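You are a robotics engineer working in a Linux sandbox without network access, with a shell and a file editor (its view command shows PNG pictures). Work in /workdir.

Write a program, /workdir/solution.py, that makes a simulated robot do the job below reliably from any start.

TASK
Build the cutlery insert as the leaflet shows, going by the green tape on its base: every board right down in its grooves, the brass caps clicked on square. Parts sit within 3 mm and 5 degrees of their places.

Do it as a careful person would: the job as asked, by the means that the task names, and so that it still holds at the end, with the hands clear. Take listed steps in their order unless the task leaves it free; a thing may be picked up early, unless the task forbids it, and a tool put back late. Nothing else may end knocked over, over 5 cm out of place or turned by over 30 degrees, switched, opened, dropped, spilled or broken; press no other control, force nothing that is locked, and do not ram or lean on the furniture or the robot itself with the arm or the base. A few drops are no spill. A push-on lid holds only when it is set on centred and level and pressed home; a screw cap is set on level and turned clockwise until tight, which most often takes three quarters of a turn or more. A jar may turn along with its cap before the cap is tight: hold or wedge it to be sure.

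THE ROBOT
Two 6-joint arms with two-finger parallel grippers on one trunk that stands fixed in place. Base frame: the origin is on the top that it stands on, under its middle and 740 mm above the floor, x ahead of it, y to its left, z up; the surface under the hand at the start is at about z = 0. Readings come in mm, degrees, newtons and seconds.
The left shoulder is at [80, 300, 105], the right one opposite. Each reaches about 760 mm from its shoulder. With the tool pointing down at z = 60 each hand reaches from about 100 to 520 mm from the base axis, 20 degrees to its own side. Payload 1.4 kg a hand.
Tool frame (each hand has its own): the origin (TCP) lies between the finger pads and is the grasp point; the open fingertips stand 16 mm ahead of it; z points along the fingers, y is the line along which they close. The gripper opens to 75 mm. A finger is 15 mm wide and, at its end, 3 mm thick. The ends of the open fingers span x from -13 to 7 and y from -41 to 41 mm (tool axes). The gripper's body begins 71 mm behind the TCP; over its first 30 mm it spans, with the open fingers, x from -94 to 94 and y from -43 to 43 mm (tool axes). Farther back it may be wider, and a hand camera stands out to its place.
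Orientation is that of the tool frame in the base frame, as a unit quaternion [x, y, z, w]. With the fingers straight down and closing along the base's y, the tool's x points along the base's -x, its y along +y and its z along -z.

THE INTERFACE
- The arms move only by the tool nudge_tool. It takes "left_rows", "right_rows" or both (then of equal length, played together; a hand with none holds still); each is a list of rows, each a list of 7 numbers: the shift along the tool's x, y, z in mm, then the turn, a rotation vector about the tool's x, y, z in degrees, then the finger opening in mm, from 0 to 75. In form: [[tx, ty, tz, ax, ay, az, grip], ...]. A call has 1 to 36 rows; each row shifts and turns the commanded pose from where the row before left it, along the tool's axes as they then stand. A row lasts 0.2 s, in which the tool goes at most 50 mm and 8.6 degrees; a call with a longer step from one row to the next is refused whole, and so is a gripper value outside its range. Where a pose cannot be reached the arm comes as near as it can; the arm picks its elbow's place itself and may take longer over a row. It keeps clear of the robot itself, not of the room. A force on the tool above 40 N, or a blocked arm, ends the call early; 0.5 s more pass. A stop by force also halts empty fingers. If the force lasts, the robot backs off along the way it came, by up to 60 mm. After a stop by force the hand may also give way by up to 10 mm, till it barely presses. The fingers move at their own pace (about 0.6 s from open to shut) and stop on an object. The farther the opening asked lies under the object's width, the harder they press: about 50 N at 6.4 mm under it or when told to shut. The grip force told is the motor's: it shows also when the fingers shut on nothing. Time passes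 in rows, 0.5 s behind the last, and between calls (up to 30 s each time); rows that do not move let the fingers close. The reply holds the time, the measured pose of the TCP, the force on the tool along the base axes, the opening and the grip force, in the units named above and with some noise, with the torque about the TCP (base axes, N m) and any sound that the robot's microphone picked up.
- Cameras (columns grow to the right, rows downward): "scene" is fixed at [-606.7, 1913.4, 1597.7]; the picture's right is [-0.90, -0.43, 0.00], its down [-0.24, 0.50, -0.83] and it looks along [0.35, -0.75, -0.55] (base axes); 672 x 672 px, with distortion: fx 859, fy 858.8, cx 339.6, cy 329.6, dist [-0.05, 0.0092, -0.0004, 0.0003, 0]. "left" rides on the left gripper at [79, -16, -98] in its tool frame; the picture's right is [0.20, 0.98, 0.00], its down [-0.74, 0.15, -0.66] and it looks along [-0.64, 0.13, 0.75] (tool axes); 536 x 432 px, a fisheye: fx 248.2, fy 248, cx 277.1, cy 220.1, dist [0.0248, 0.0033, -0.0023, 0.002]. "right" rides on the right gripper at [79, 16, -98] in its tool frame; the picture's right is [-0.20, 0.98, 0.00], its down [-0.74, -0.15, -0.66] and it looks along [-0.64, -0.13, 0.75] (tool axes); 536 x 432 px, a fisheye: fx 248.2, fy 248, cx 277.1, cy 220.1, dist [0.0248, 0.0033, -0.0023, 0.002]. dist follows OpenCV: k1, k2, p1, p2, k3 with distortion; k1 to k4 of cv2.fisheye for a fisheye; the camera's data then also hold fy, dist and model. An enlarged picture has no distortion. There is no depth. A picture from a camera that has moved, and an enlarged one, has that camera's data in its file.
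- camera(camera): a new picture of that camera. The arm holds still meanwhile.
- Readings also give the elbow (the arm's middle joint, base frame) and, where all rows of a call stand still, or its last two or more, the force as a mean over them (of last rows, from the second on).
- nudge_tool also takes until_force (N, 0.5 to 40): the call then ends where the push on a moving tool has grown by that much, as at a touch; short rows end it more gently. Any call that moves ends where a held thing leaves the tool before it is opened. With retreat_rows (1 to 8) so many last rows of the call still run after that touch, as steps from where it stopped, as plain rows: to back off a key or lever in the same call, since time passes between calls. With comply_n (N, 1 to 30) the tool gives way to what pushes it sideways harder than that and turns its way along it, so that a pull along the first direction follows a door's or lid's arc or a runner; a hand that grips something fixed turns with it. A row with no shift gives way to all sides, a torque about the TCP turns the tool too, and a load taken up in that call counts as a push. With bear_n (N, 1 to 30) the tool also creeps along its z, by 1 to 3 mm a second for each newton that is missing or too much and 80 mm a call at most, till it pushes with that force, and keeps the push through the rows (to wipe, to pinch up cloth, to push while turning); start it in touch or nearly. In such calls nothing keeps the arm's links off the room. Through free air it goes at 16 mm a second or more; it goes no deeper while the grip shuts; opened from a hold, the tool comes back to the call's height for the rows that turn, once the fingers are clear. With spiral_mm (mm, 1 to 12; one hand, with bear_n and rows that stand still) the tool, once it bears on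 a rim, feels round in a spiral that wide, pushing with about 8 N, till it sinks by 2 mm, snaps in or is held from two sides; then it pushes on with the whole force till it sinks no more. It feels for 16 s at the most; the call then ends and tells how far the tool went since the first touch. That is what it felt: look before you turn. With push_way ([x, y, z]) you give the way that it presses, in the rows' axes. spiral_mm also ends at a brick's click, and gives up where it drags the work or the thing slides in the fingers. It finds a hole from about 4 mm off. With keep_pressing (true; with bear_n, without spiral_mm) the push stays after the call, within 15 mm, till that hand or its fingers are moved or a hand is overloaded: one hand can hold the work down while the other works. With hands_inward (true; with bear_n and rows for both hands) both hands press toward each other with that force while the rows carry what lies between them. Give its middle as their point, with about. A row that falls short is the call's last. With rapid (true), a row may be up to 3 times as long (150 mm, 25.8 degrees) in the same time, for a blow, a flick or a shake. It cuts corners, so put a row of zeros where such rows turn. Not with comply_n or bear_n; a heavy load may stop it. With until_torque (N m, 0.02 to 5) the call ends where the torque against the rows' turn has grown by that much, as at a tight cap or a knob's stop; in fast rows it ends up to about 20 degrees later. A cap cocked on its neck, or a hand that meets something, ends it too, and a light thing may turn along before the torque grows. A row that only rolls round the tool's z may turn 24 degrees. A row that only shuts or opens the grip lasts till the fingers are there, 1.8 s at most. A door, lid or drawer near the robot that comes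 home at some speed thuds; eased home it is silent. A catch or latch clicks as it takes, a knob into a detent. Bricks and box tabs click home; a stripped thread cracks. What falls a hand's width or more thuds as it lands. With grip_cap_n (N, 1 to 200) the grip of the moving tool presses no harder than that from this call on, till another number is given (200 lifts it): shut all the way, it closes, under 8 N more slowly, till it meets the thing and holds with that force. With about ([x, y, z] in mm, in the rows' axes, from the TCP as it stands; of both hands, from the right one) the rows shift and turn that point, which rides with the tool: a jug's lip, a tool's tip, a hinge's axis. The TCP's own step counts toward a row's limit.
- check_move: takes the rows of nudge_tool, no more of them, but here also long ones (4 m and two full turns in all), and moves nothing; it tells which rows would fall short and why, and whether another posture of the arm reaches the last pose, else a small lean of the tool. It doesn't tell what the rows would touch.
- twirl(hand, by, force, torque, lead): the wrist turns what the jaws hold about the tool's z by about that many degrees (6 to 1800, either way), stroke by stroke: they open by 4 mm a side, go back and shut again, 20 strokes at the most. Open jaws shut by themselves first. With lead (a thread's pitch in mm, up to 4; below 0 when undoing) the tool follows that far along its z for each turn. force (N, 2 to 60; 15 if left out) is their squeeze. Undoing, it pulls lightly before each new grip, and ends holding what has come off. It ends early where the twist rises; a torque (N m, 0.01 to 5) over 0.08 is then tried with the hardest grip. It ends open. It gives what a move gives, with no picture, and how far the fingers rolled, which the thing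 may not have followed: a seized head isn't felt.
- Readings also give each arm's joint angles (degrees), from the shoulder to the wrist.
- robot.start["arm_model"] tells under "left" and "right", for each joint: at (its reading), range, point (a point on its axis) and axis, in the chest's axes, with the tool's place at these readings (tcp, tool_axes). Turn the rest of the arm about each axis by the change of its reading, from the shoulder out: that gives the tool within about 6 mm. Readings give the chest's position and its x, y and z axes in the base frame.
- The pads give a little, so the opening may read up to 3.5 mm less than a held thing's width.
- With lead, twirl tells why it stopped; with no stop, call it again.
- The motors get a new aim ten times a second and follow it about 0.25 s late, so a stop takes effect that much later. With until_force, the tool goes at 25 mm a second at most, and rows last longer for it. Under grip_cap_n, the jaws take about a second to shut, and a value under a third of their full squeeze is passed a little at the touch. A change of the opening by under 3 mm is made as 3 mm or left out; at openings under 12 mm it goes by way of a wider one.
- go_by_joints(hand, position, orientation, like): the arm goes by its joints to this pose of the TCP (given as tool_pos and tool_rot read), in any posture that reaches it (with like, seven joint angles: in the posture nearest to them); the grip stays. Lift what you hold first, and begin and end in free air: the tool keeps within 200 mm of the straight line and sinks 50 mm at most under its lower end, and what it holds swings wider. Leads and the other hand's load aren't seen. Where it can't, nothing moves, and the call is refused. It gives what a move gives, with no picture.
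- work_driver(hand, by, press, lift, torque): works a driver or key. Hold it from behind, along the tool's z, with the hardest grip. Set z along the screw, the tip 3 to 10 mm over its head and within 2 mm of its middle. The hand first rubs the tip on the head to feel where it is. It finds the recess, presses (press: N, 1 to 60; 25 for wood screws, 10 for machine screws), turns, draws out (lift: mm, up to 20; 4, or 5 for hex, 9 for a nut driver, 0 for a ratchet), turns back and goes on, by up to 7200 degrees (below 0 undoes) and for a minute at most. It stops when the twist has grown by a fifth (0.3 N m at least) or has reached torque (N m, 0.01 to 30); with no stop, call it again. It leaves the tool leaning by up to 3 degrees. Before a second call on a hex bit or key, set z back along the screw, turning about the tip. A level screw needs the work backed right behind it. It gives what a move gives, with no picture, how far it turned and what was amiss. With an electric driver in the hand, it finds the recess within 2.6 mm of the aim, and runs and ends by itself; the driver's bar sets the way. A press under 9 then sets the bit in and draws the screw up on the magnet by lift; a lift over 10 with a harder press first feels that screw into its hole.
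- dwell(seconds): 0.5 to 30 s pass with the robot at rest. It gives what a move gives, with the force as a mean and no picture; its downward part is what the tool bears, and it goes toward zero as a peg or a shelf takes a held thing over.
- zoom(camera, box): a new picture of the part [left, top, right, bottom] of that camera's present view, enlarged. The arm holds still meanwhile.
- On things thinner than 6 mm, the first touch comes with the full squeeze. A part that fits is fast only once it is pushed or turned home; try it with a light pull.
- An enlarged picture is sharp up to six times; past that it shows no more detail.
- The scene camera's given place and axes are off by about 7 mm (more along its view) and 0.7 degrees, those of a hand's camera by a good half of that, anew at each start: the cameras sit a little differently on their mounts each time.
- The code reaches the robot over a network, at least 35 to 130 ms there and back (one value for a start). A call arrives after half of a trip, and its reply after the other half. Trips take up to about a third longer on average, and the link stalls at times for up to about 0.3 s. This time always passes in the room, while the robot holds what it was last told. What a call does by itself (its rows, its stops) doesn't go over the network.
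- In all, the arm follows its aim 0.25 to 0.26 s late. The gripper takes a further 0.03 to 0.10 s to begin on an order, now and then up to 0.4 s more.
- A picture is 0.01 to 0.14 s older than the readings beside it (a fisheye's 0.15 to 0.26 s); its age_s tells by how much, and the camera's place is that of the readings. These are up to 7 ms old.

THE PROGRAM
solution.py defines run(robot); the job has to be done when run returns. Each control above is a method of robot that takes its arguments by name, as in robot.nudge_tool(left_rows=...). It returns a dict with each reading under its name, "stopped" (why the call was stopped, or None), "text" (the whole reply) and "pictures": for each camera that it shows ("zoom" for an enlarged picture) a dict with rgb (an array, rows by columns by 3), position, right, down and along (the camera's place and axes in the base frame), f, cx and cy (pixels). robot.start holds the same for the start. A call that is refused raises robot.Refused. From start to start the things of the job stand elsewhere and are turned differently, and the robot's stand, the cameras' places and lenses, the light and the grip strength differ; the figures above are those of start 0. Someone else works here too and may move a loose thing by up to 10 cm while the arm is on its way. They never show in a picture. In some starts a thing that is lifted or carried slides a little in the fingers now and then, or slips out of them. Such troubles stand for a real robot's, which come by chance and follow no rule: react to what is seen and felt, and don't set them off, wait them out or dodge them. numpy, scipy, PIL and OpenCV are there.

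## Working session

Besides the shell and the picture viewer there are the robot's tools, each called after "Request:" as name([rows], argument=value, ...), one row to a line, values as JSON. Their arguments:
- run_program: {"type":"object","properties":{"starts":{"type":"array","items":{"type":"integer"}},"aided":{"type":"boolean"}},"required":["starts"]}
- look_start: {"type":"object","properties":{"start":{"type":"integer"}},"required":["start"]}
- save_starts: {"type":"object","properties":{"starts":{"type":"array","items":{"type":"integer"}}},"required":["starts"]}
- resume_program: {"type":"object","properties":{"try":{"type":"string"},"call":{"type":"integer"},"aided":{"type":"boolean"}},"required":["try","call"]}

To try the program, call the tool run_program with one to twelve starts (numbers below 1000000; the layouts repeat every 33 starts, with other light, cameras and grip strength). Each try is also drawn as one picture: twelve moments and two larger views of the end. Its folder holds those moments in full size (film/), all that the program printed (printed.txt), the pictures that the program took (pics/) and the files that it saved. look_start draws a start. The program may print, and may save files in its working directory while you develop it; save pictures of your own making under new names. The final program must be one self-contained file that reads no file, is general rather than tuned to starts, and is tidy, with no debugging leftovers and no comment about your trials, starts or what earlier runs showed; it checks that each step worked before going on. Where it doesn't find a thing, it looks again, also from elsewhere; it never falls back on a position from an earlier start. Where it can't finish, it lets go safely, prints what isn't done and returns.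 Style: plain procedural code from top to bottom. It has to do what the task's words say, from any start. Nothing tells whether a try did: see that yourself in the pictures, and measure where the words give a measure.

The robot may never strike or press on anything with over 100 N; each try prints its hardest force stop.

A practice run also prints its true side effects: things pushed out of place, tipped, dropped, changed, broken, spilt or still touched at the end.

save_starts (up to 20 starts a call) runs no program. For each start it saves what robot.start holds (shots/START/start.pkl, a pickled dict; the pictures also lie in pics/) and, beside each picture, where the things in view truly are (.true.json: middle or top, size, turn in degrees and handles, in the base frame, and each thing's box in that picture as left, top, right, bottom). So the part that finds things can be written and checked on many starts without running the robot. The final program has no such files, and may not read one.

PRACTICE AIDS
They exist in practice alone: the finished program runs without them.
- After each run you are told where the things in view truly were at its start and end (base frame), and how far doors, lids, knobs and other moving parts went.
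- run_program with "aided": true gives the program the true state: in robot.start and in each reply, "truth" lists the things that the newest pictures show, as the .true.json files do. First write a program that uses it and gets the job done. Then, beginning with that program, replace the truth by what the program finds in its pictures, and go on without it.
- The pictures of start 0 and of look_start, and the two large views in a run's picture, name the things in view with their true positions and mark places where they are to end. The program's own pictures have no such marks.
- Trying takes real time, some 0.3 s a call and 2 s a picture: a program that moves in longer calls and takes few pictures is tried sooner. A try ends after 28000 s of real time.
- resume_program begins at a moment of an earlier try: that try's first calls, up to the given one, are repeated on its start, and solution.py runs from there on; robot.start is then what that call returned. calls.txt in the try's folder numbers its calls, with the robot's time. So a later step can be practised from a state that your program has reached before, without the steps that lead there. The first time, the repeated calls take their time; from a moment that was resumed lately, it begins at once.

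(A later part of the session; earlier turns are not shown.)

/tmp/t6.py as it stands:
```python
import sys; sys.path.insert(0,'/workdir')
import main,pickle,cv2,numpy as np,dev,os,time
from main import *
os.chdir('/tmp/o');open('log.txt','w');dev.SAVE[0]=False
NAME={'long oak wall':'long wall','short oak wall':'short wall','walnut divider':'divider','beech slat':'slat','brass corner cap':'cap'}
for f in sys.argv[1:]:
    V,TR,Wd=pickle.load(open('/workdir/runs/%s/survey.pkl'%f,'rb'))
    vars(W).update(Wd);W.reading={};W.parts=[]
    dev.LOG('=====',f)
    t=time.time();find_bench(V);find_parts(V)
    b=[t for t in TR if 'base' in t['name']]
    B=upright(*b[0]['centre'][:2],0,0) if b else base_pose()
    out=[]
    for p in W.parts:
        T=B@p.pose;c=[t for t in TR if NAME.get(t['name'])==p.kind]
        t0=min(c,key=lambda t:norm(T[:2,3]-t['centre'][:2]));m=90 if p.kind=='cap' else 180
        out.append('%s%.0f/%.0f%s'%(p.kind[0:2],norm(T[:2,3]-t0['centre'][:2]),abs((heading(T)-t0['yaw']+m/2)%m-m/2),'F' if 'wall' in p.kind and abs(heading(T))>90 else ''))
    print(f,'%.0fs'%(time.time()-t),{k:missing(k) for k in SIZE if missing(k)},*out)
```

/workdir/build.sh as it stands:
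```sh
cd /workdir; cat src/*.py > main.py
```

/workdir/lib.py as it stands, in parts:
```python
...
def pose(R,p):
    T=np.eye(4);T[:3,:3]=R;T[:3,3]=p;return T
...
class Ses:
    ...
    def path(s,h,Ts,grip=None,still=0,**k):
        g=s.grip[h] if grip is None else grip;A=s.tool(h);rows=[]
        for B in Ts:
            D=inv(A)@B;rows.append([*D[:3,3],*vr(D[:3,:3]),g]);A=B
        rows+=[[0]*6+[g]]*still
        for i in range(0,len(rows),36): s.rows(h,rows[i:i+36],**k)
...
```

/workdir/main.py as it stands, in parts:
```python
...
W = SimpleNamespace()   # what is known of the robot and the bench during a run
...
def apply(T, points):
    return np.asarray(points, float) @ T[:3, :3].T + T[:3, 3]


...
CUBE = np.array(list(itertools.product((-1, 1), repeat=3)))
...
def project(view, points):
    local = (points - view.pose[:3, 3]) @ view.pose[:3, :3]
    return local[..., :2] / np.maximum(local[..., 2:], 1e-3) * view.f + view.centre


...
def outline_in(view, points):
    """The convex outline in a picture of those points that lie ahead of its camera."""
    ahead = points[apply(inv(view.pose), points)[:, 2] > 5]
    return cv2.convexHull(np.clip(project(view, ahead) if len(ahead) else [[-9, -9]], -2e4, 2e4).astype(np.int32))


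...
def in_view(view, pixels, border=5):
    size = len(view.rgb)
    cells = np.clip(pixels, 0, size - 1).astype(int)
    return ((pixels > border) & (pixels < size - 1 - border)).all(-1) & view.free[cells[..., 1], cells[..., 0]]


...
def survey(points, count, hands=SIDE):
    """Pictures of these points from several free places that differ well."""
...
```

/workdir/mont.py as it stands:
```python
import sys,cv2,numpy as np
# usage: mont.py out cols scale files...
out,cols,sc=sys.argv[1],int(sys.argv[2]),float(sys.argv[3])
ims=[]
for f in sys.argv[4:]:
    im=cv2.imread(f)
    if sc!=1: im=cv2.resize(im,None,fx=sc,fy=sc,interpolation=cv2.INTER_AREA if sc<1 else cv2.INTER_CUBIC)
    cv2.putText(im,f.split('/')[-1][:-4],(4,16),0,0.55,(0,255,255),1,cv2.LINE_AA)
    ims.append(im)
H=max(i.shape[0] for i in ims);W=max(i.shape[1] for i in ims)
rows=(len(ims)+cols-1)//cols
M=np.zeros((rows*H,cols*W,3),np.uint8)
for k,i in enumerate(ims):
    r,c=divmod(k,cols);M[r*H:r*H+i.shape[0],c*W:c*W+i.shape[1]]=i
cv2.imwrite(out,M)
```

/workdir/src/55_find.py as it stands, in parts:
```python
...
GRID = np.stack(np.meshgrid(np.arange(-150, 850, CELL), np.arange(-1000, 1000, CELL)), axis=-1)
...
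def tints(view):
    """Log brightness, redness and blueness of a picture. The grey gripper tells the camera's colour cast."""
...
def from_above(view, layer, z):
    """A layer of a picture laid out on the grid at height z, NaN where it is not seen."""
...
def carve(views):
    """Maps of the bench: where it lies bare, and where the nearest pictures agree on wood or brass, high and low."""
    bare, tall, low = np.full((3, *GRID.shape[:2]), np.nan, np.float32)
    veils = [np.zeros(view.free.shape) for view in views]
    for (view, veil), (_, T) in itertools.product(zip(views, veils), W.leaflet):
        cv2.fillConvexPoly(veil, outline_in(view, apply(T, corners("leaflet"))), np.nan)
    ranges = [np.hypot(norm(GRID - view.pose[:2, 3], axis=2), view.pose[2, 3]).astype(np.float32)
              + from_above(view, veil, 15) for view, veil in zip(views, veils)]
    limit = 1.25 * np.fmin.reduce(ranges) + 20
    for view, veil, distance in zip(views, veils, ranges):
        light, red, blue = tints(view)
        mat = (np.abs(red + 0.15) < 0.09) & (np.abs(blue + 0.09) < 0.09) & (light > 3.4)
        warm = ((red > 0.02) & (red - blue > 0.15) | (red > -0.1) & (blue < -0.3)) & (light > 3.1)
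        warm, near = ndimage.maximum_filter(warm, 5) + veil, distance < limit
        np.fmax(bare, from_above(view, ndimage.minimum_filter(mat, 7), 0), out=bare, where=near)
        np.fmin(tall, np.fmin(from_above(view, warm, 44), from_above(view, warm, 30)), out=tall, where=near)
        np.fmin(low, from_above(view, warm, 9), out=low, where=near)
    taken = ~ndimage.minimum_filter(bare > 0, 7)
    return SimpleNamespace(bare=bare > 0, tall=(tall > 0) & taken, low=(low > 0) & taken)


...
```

```bash
cd /workdir && awk '/=====/{f=$3} f=="016_start17"' /tmp/o/log.txt | grep -E 'cap' | grep -v ' part ' | cut -c1-170 | head -12;  awk '/=====/{f=$3} /confirm (long|short)/' /tmp/o/log.txt | cut -c1-170; cat > /tmp/t7.py <<'E'
import sys; sys.path.insert(0,'/workdir')
import main,pickle,cv2,numpy as np,dev,os,time
from main import *
V,TR,Wd=pickle.load(open('/workdir/runs/%s/survey.pkl'%sys.argv[1],'rb'))
vars(W).update(Wd);P=np.array(eval(sys.argv[2]),float);ims=[]
for v in V:
    p=project(v,P)
    if in_view(v,p) and apply(inv(v.pose),P)[2]>0:
        im=cv2.getRectSubPix(np.ascontiguousarray(v.rgb[...,::-1]),(70,70),tuple(p));im=cv2.resize(im,None,fx=3,fy=3)
        cv2.putText(im,'%s %d'%(v.hand[0],norm(v.pose[:3,3]-P)),(2,14),0,.5,(0,255,255));cv2.circle(im,(105,105),2,(0,0,255),-1);ims.append(im)
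cv2.imwrite('/tmp/m.png',np.hstack(ims[:9]))
E
python /tmp/t7.py 016_start17 '(640,-530,9)'
```

```text
0  candidate cap 0.99620897
0  confirm cap [ 484. -524.] 30.00 [ 484.29 -524.65   11.9 ] 117.89 hue 0.22 [[(0.98), (0.85), (0.92)], [(0.98), (0.9), (0.73)], [(0.28), (0.36), (0.54)], [(0.99), (0.88)
0  candidate cap 0.99599934
0  confirm cap [496. 124.] -0.00 [494.21 123.16  11.79] 68.75 hue 0.22 [[(0.93), (0.69), (0.77)], [(0.26), (0.38), (0.52)], [(0.94), (0.61), (0.81)], [(0.95), (0.8), (0.9
0  candidate cap 0.98199755
0  confirm cap [522. 196.] -0.00 [523.76 193.79  12.22] 66.98 hue 0.20 [[(0.88), (0.74), (0.61)], [(0.37), (0.38), (0.34)], [(0.93), (0.72), (0.78)], [(0.98), (0.94), (0.
0  candidate cap 0.8891105
0  confirm cap [ 770. -196.] -0.00 [ 770. -196.   12.] -0.00 hue 0.49 [[0.0, 0.0, 0.0], [0.0, 0.0, 0.0], [0.0, 0.0, 0.0], [0.0, 0.0, 0.0]]
0  candidate cap 0.8237616
0  confirm cap [686. 266.] 60.00 [681.63 268.29  11.14] 101.79 hue 0.50 [[(0.46), (0.1), (0.64)], [0.0, 0.0, (0.19)], [(0.58), (0.13), (0.09)], [(0.48), (0.0), (0.0)]]
0  candidate cap 0.8005119
0  confirm cap [ 702. -274.] 60.00 [ 702. -274.   12.] 60.00 hue 0.39 [[0.0, 0.0, 0.0], [0.0, 0.0, 0.0], [0.0, 0.0, 0.0], [0.0, 0.0, 0.0]]
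0  confirm long wall [350. 368.] 1.65 [352.63 367.8   54.88] 1.50 hue 0.37 [[(0.38), (0.34), (0.39)], [(0.16), (0.05), (0.24)]]
0  confirm long wall [356. 322.] 1.65 [351.35 319.84  58.22] 2.55 hue 0.38 [[(0.23), (0.54), (0.65)], [(0.09), (0.11), (0.35)]]
0  confirm short wall [302. 408.] 2.47 [301.97 406.89  52.95] 1.91 hue 0.35 [[(0.2), (0.24), (0.24)], [(0.05), (0.12), (0.21)]]
0  confirm short wall [ 294. -208.] 0.00 [ 294.55 -208.37   50.04] -178.68 hue 0.57 [[(0.28), (0.3), (0.26)], [(0.47), (0.29), (0.13)]]
0  confirm short wall [302. 450.] 2.47 [299.81 452.2   51.22] 2.10 hue 0.36 [[(0.25), (0.47), (0.33)], [(0.03), (0.25), (0.03)]]
0  confirm long wall [360.  10.] -0.00 [360.87  12.53  53.35] -0.18 hue 0.37 [[(0.31), (0.6), (0.73)], [(0.2), (0.4), (0.62)]]
0  confirm long wall [360.  54.] -0.00 [361.52  55.9   52.72] -0.36 hue 0.37 [[(0.53), (0.58), (0.46)], [(0.38), (0.12), (0.13)]]
0  confirm short wall [314. 100.] -0.00 [316.65  99.28  53.63] -0.37 hue 0.37 [[(0.56), (0.43), (0.49)], [(0.29), (0.23), (0.12)]]
0  confirm short wall [318. 144.] -0.00 [316.   140.46  52.3 ] -0.70 hue 0.38 [[(0.48), (0.76), (0.55)], [(0.09), (0.24), (0.09)]]
0  confirm long wall [358. 164.] -0.00 [358.37 167.11  53.11] 0.60 hue 0.37 [[(0.52), (0.78), (0.72)], [(0.1), (0.58), (0.03)]]
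0  confirm long wall [358. 208.] -0.00 [357.66 206.78  53.63] 0.33 hue 0.37 [[(0.58), (0.64), (0.69)], [(0.2), (0.43), (0.04)]]
0  confirm short wall [308. 296.] -0.00 [307.87 295.02  52.67] 0.36 hue 0.37 [[(0.68), (0.64), (0.45)], [(0.29), (0.12), (0.12)]]
0  confirm short wall [312. 252.] -0.00 [312.86 252.6   53.69] 0.62 hue 0.37 [[(0.5), (0.7), (0.64)], [(0.17), (0.26), (0.48)]]
```

View /tmp/m.png

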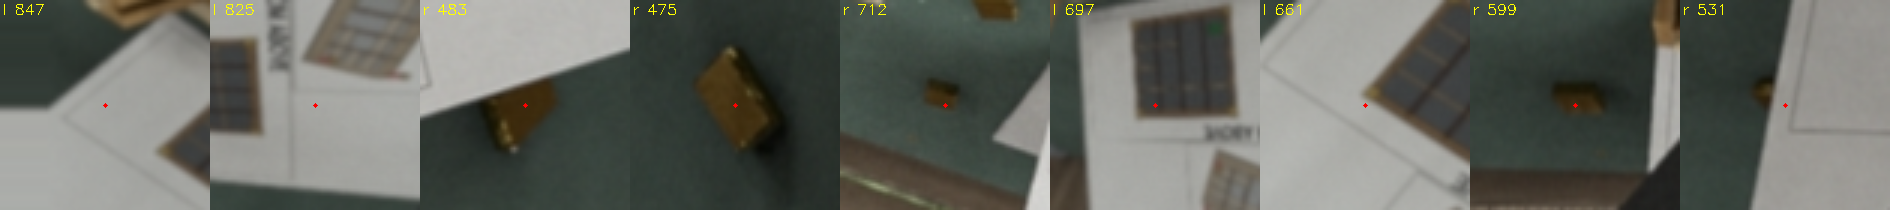

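```bash
cd /workdir && python - <<'E'
s=open('src/55_find.py').read()
a=s.index("    veils = [np.zeros");b=s.index("    taken = ~ndimage")
s=s[:a]+'''    layers = []
    for view in views:
        light, red, blue = tints(view)
        mat = (np.abs(red + 0.15) < 0.09) & (np.abs(blue + 0.09) < 0.09) & (light > 3.4)
        warm = ndimage.maximum_filter(((red > 0.02) & (red - blue > 0.15) | (red > -0.1) & (blue < -0.3)) & (light > 3.1), 5)
        veil = np.zeros(warm.shape)
        for _, T in W.leaflet:
            cv2.fillConvexPoly(veil, outline_in(view, apply(T, CUBE * (70, 235, 175) + (50, 0, 154))), np.nan)
        veil[ndimage.maximum_filter(mat, 5) | warm & (light < 4.6)] = 0
        distance = np.hypot(norm(GRID - view.pose[:2, 3], axis=2), view.pose[2, 3]).astype(np.float32)
        layers.append((ndimage.minimum_filter(mat, 7), warm + veil, distance + from_above(view, veil, 15)))
    limit = 1.25 * np.fmin.reduce([distance for _, _, distance in layers]) + 20
    for view, (mat, warm, distance) in zip(views, layers):
        near = distance < limit
        np.fmax(bare, from_above(view, mat, 0), out=bare, where=near)
        np.fmin(tall, np.fmin(from_above(view, warm, 44), from_above(view, warm, 30)), out=tall, where=near)
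        np.fmin(low, from_above(view, warm, 9), out=low, where=near)
'''+s[b:]
open('src/55_find.py','w').write(s)
E
sh build.sh; python /tmp/t6.py 016_start10 016_start17 016_start7; grep -E ' (held|part) ' runs/012_start2/log.txt | awk '{k=$3" "$4; if($5=="wall"){k=k" "$5; sub(/ wall/,"",$0)}; a[k]=a[k]" "$6"/"$8"/"$16} END{for(k in a)print k,a[k]}' | cut -c1-700; grep -E ' (held|part) ' runs/013*/log.txt | cut -c1-150 | head -20
```

```text
016_start10 19s {} lo18/2 lo16/3 sh20/2 sh23/2 di9/3 di27/2 di8/3 sl15/2 sl14/2 sl14/2 sl13/2 sl13/2 sl14/2 sl15/1 ca581/20 ca633/44 ca29/1 ca27/0
016_start17 21s {} lo4/0 lo4/0 sh4/0 sh4/1 di12/0 di11/0 di6/0 sl11/1 sl11/1 sl11/1 sl11/1 sl12/1 sl11/1 sl14/1 ca647/41 ca8/0 ca4/0 ca667/24
016_start7 19s {} lo8/1 lo8/0 sh13/0 sh8/1 di3/0 di4/1 di11/2 sl6/2 sl2/0 sl2/0 sl5/1 sl4/1 sl4/1 sl6/0 ca10/2 ca612/22 ca12/1 ca552/32
part slat  0.95/155/] 0.95/169/0.77 0.97/111/0.89 0.97/168/0.78 0.95/171/] 0.95/104/0.89 0.96/171/] 0.95/174/] 0.38/44/0.07 0.95/156/] 0.95/169/0.78 0.93/119/0.93 0.97/129/1.00 0.97/133/0.99 0.46/56/0.05 0.96/161/0.80 0.95/169/0.78 0.97/116/0.58 0.95/158/] 0.95/169/0.79 0.96/117/0.68 0.95/163/0.77 0.95/169/0.76 0.45/49/0.15
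held long wall  0.89/73/0.31 0.98/79/0.74 0.95/77/0.77 0.96/79/0.81 0.97/85/0.67 0.67/60/0.30 0.68/61/0.41 0.60/51/0.46
held short wall  0.94/111/] 0.95/111/0.85 0.96/111/0.93 0.97/103/0.95 1.00/82/0.88 0.93/75/0.87 0.98/80/0.89 1.00/52/0.90 0.88/107/0.71 0.99/119/] 0.97/117/] 0.97/118/]
part short wall  0.93/311/0.61 0.91/356/0.92 0.57/177/] 0.99/322/0.82 1.00/331/0.86 0.95/216/0.76 0.98/377/0.73 0.93/304/0.71 0.75/258/0.56
held divider  0.91/115/0.81 0.92/116/0.82 0.92/117/0.79 0.92/116/0.82 0.88/111/0.72 0.85/106/0.70 0.83/104/0.69 0.80/101/0.68 0.89/125/0.86 0.86/120/0.84 0.86/119/0.84 0.85/118/0.83
part long wall  0.94/323/0.65 0.95/314/0.66 0.67/210/0.76 0.99/338/0.87 0.99/309/0.89 0.39/115/0.12
held slat  0.86/38/] 0.77/34/0.69 0.77/34/0.67 0.71/29/0.49 0.88/38/0.75 0.84/36/0.73 0.84/36/0.74 0.78/28/0.60 0.86/30/0.78 0.86/30/0.82 0.89/31/0.75 0.89/31/0.76 0.87/40/0.68 0.85/39/0.75 0.74/34/0.72 0.66/27/0.57 0.86/37/0.44 0.86/37/0.40 0.74/32/0.26 0.80/37/0.50 0.86/38/0.76 0.77/33/0.69 0.81/35/0.69 0.58/21/0.29 0.86/37/0.74 0.33/14/0.51 0.33/14/0.50 0.17/6/0.20 0.86/37/0.74 0.40/17/0.53 0.51/22/0.56 0.63/26/0.25
part divider  0.94/403/0.76 0.92/409/0.74 0.94/319/0.78 0.76/324/0.70 0.71/316/0.68 0.69/240/0.66 0.96/429/0.82 0.87/406/0.78 0.63/242/]
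153 [001] part cap share 0.67 n 80 sd [0.19 0.43 0.96 0.57 0.56 0.58] 1.00 [-6.58  0.95 -0.44 -0.02  0.16 -0.23]
157 [002] part cap share 0.81 n 103 sd [0.17 0.42 0.78 0.56 0.55 0.46] 1.00 [-0.64  0.05  0.16  0.03  0.16  0.02]
164 [003] held cap share 1.00 n 30 sd [0.33 0.61 0.92 0.99 1.28 0.87] 1.00 [ 0.61  0.    0.8  -0.03  0.25 -0.12]
174 [004] held cap share 1.00 n 31 sd [0.19 0.34 0.46 0.3  0.48 0.29] 1.00 [-0.63  0.06  0.81  0.02  0.08 -0.03]
178 [006] held cap share 1.00 n 31 sd [0.18 0.34 0.46 0.3  0.48 0.29] 1.00 [-0.48 -0.05  0.17  0.01  0.08 -0.03]
184 [008] held cap share 1.00 n 31 sd [0.26 0.38 0.55 0.3  1.35 0.3 ] 1.00 [ 0.11 -0.12 -0.1   0.01  0.51 -0.  ]
196 [009] part cap share 0.85 n 116 sd [0.11 0.37 0.72 0.55 0.5  0.36] 1.00 [-0.71  0.4  -1.73  0.02  0.13  0.25]
```

```bash
cd /workdir && grep -E ' held (slat|long)' runs/012_start2/log.txt | cut -c1-150 | awk 'NR<=8 || NR>28'; ls runs/012_start2/ov | wc -l
```

```text
117 [013] held long wall share 0.89 n 73 sd [0.38 0.27 0.91 0.17 0.65 0.15] 0.31 [ 0.72 -0.91 -0.42  0.71 -0.2   0.05]
126 [014] held long wall share 0.98 n 79 sd [0.25 0.24 0.78 0.16 0.39 0.12] 0.74 [ 0.27  0.84 -1.09 -0.1  -0.68 -0.18]
130 [016] held long wall share 0.95 n 77 sd [0.26 0.24 0.78 0.16 0.4  0.13] 0.77 [ 0.36  0.03 -0.19 -0.08 -0.14  0.01]
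136 [018] held long wall share 0.96 n 79 sd [0.26 0.25 1.06 0.16 0.65 0.14] 0.81 [ 0.18 -0.28  0.52 -0.2  -0.48 -0.03]
163 [022] held long wall share 0.97 n 85 sd [0.5  0.17 1.06 0.18 1.01 0.15] 0.67 [ 1.27 -0.58 -0.93  0.48 -0.79 -0.28]
172 [023] held long wall share 0.67 n 60 sd [0.43 0.19 0.82 0.2  0.47 0.14] 0.30 [-1.02 -0.09 -0.61  0.23 -0.01  0.  ]
176 [025] held long wall share 0.68 n 61 sd [0.43 0.19 0.83 0.2  0.47 0.14] 0.41 [ 0.22 -0.21 -0.19 -0.08  0.05 -0.  ]
183 [027] held long wall share 0.60 n 51 sd [0.56 0.25 1.25 0.24 1.31 0.21] 0.46 [-0.15  0.26  0.65 -0.09  1.26 -0.12]
774 [130] held slat share 0.86 n 38 sd [0.62 0.34 1.31 0.29 0.8  0.39] 0.76 [ 0.55 -0.65  0.03 -0.05 -0.38 -0.46]
785 [131] held slat share 0.77 n 33 sd [0.41 0.24 0.87 0.23 0.45 0.26] 0.69 [ 1.09 -0.31 -0.29 -0.23 -0.05 -0.02]
789 [133] held slat share 0.81 n 35 sd [0.41 0.23 0.86 0.23 0.44 0.25] 0.69 [-0.1  -0.07  0.1  -0.02 -0.04 -0.01]
796 [135] held slat share 0.58 n 21 sd [0.66 0.29 1.45 0.26 2.02 0.28] 0.29 [-0.23 -0.08 -0.02 -0.03  0.06  0.01]
826 [139] held slat share 0.86 n 37 sd [0.65 0.39 1.33 0.34 0.9  0.48] 0.74 [ 0.6  -0.3   0.07 -0.29 -0.21 -0.38]
836 [140] held slat share 0.33 n 14 sd [0.81 0.36 1.   0.29 0.49 0.28] 0.51 [-0.34 -0.38 -0.03 -0.13  0.14 -0.1 ]
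840 [142] held slat share 0.33 n 14 sd [0.74 0.34 0.98 0.28 0.48 0.28] 0.50 [ 0.67  0.21 -0.04 -0.01  0.    0.06]
848 [144] held slat share 0.17 n 6 sd [0.83 0.38 1.96 0.3  2.53 0.29] 0.20 [-0.59 -0.27 -0.07 -0.03  0.73 -0.07]
876 [148] held slat share 0.86 n 37 sd [0.63 0.35 1.31 0.3  0.83 0.43] 0.74 [-0.27 -0.65  0.2  -0.11 -0.13 -0.58]
888 [149] held slat share 0.40 n 17 sd [0.76 0.34 0.98 0.28 0.49 0.28] 0.53 [ 0.5   0.01 -0.09 -0.05  0.02  0.02]
892 [151] held slat share 0.51 n 22 sd [0.59 0.3  0.95 0.28 0.48 0.28] 0.56 [ 0.61 -0.26 -0.27 -0.14  0.06 -0.04]
899 [153] held slat share 0.63 n 26 sd [0.62 0.29 1.43 0.25 1.62 0.28] 0.25 [ 0.97 -0.29 -2.42 -0.09  1.51  0.02]
154
```

```bash
cd /workdir && python mont.py /tmp/m.png 4 0.85 $(for i in 014 023 025 027 139 140 144 149; do echo runs/012_start2/ov/$i.jpg; done)
```

```text
(no output)
```

View /tmp/m.png

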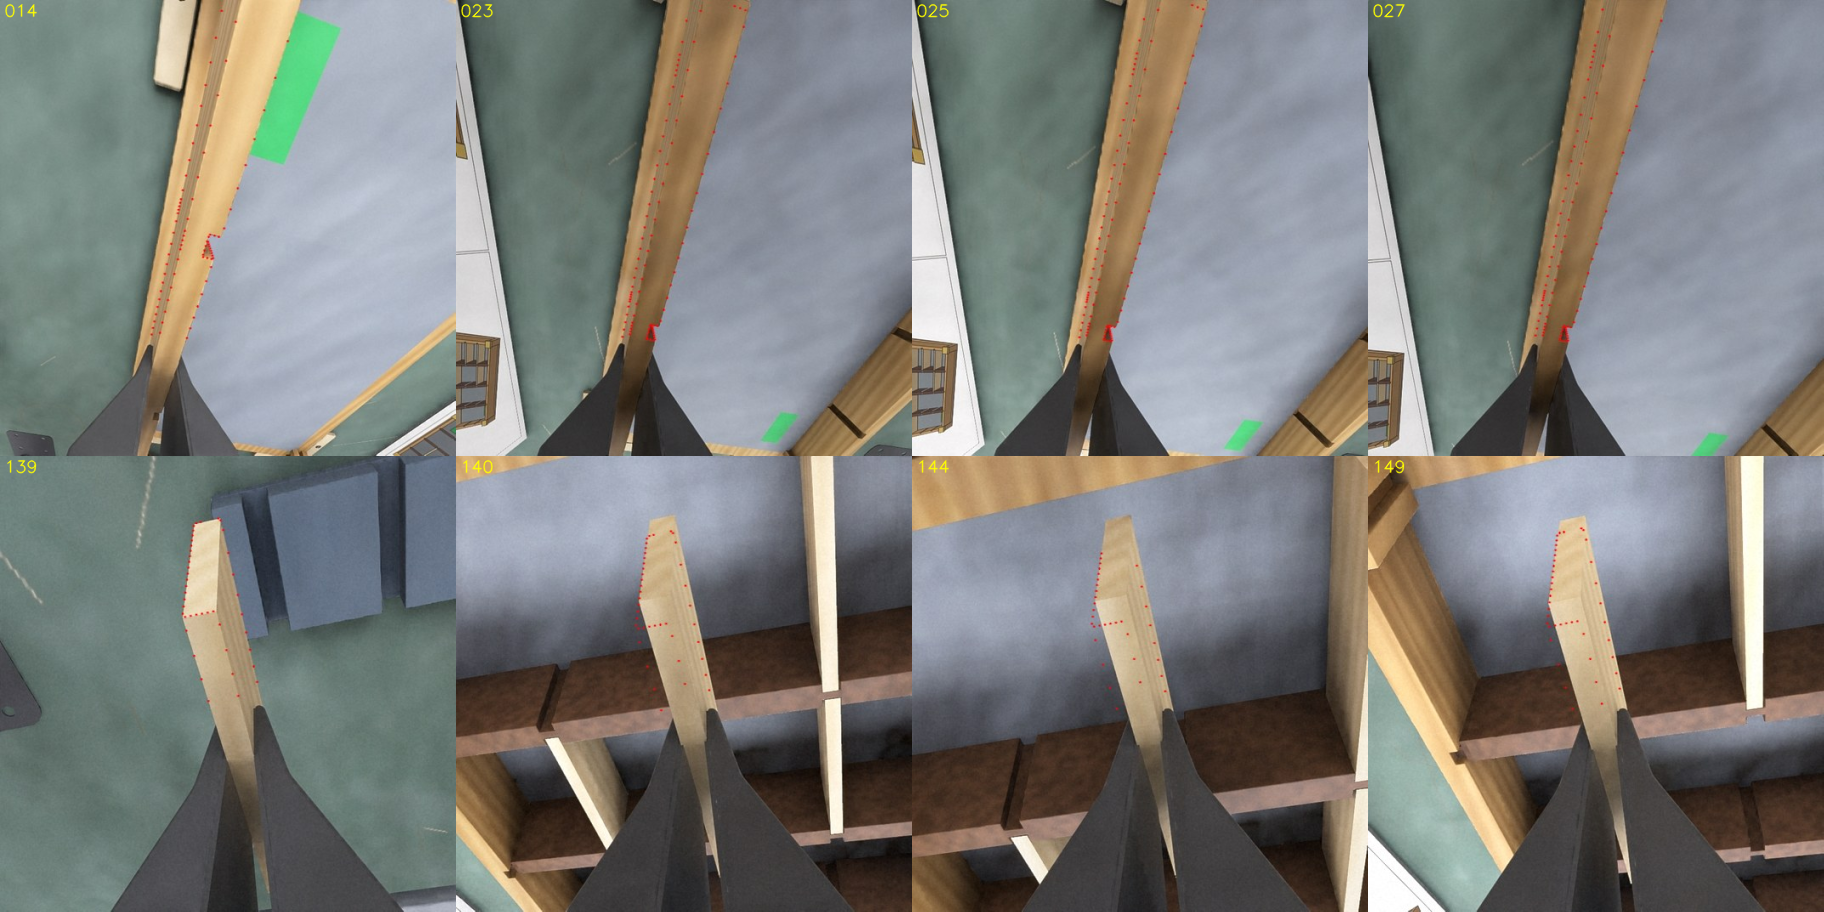

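```bash
cd /workdir && grep -vE ' base | part | held ' runs/013*/log.txt | cut -c1-190 | head -40; ls runs/013*/; grep -iE 'heard|snap' runs/013*/calls.txt | head -3 | cut -c1-300; grep -h -o 'heard[^.]*' -r runs/*/calls.txt runs/*/printed.txt runs/*/log.txt | sort | uniq -c | head
```

```text
143  plan cap [423.2  537.51  12.  ] left grip [ 0.  0. -9.] -5.00 lean 0 to [-128.  188.   70.] 180.00 cost 8.66 3.11
161  down [ 0.63  0.23  0.9  -0.05 -0.08 -0.16] F [ 1.1 -0.3  3.5] 47.50 None 
161  , -120.0]|chest position: [-0.0, 0.1, 105.0]|chest axes: [[1.0, 0.0, 0.0001], [0.0, 1.0, 0.0001], [-0.0001, -0.0001, 1.0]]|head pan, tilt: [4.9, 60.8]
162  shut [ 0.7   0.49  1.01 -0.05 -0.08 -0.27] F [0.7 0.3 0.5] 27.20 None 
162  s z of: [120.0, -120.0]|chest position: [-0.0, 0.1, 105.0]|chest axes: [[1.0, 0.0, 0.0], [0.0, 1.0, 0.0], [0.0, 0.0, 1.0]]|head pan, tilt: [4.9, 60.8]
174  off [-0.72  1.02 58.01  0.25  0.28 -0.34]
178  off [-0.26  0.1  21.61  0.23  0.02  0.25]
184  in [-0.25  0.09 -1.12 -0.36 -0.24 -0.08] F [ 0.2 -0.8  5.1] 27.20 None 
184  's z of: [50.0, -200.0]|chest position: [-0.0, 0.1, 105.0]|chest axes: [[1.0, 0.0, 0.0], [0.0, 1.0, 0.0], [0.0, 0.0, 1.0]]|head pan, tilt: [4.9, 60.8]
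184  off [-0.01  0.04  1.04  0.25  0.86  0.11]
186  home 5 [-0.04  0.29 -0.73 -0.44 -0.32 -0.23] F [-0.3 -1.   9.1] 27.20 None 
186  , -200.0]|chest position: [-0.0, 0.1, 105.0]|chest axes: [[1.0, 0.0, 0.0001], [0.0, 1.0, 0.0001], [-0.0001, -0.0001, 1.0]]|head pan, tilt: [4.9, 60.8]
187  home 12 [-0.35  0.02  0.37 -0.69 -0.56 -0.23] F [-0.4 -1.8 13.7] 27.20 None 
187  est position: [-0.0, 0.1, 105.0]|chest axes: [[1.0, 0.0, 0.0001], [0.0, 1.0, 0.0001], [-0.0001, -0.0001, 1.0]]|head pan, tilt: [4.9, 60.8]|heard: snap
188  home 22 [ 0.01 -0.26  1.98 -0.85 -0.56 -0.23] F [-0.7 -1.2 23.4] 27.20 None 
188  0, -50.0]|chest position: [-0.0, 0.1, 105.0]|chest axes: [[1.0, 0.0, 0.0002], [0.0, 1.0, 0.0002], [-0.0002, -0.0002, 1.0]]|head pan, tilt: [4.9, 60.8]
190  home 35 [ 1.1  -2.01  4.62 -0.72 -0.23 -0.39] F [-3.  -0.2 34.7] 27.20 None 
190  0, -40.0]|chest position: [-0.0, 0.1, 105.0]|chest axes: [[1.0, 0.0, 0.0002], [0.0, 1.0, 0.0003], [-0.0002, -0.0003, 1.0]]|head pan, tilt: [4.9, 60.8]
194  open [-0.81  0.56  0.26 -1.02 -0.57 -0.14] F [-0.1  0.2  0.3] 48.30 None 
194  's z of: [60.0, -200.0]|chest position: [-0.0, 0.1, 105.0]|chest axes: [[1.0, 0.0, 0.0], [0.0, 1.0, 0.0], [0.0, 0.0, 1.0]]|head pan, tilt: [4.9, 60.8]
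203  press -5 [ 1.33 -0.29 -4.92  0.55 -0.07  0.24] F [-0.5 -0.8  0.2] 0.00 None 
203  s z of: [120.0, -140.0]|chest position: [-0.0, 0.1, 105.0]|chest axes: [[1.0, 0.0, 0.0], [0.0, 1.0, 0.0], [0.0, 0.0, 1.0]]|head pan, tilt: [4.9, 60.8]
204  press 5 [ 0.53 -0.8   1.11  0.37 -0.27  0.13] F [ 0.6 -0.2  7.1] 0.00 None 
204   [120.0, -140.0]|chest position: [-0.0, 0.1, 105.0]|chest axes: [[1.0, 0.0, 0.0], [0.0, 1.0, 0.0001], [0.0, -0.0001, 1.0]]|head pan, tilt: [4.9, 60.8]
206  press 15 [ 0.55 -0.6   1.61  0.45 -0.41 -0.01] F [ 0.8 -0.4 16.5] 0.00 None 
206  , -140.0]|chest position: [-0.0, 0.1, 105.0]|chest axes: [[1.0, 0.0, 0.0001], [0.0, 1.0, 0.0001], [-0.0001, -0.0001, 1.0]]|head pan, tilt: [4.9, 60.8]
208  press 25 [ 1.11 -0.25  2.13  0.31 -0.96 -0.13] F [ 0.6 -1.1 25.4] 0.00 None 
208  , -140.0]|chest position: [-0.0, 0.1, 105.0]|chest axes: [[1.0, 0.0, 0.0002], [0.0, 1.0, 0.0002], [-0.0002, -0.0002, 1.0]]|head pan, tilt: [4.9, 60.8]
210  press 35 [ 2.91 -0.58  5.09  0.37 -0.74 -0.13] F [ 0.4 -0.4 32.1] 0.00 None 
210  , -140.0]|chest position: [-0.0, 0.1, 105.0]|chest axes: [[1.0, 0.0, 0.0002], [0.0, 1.0, 0.0003], [-0.0002, -0.0003, 1.0]]|head pan, tilt: [4.9, 60.8]
211  press 45 [ 6.4  -1.7  -0.48  0.62 -0.22 -0.13] F [ 0.  -0.9  0. ] 0.00 stopped in row 3 (left hand): the force on the tool passed its limit at 42 N (the readings are from after the stop
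211  n row 3 (left hand): the force on the tool passed its limit at 42 N (the readings are from after the stop); the commanded pose is now the measured one
216 [010] end
D.pkl
calls.txt
film
film.png
log.txt
ov
pics
printed.txt
solution.py
      1 heard: snap
```

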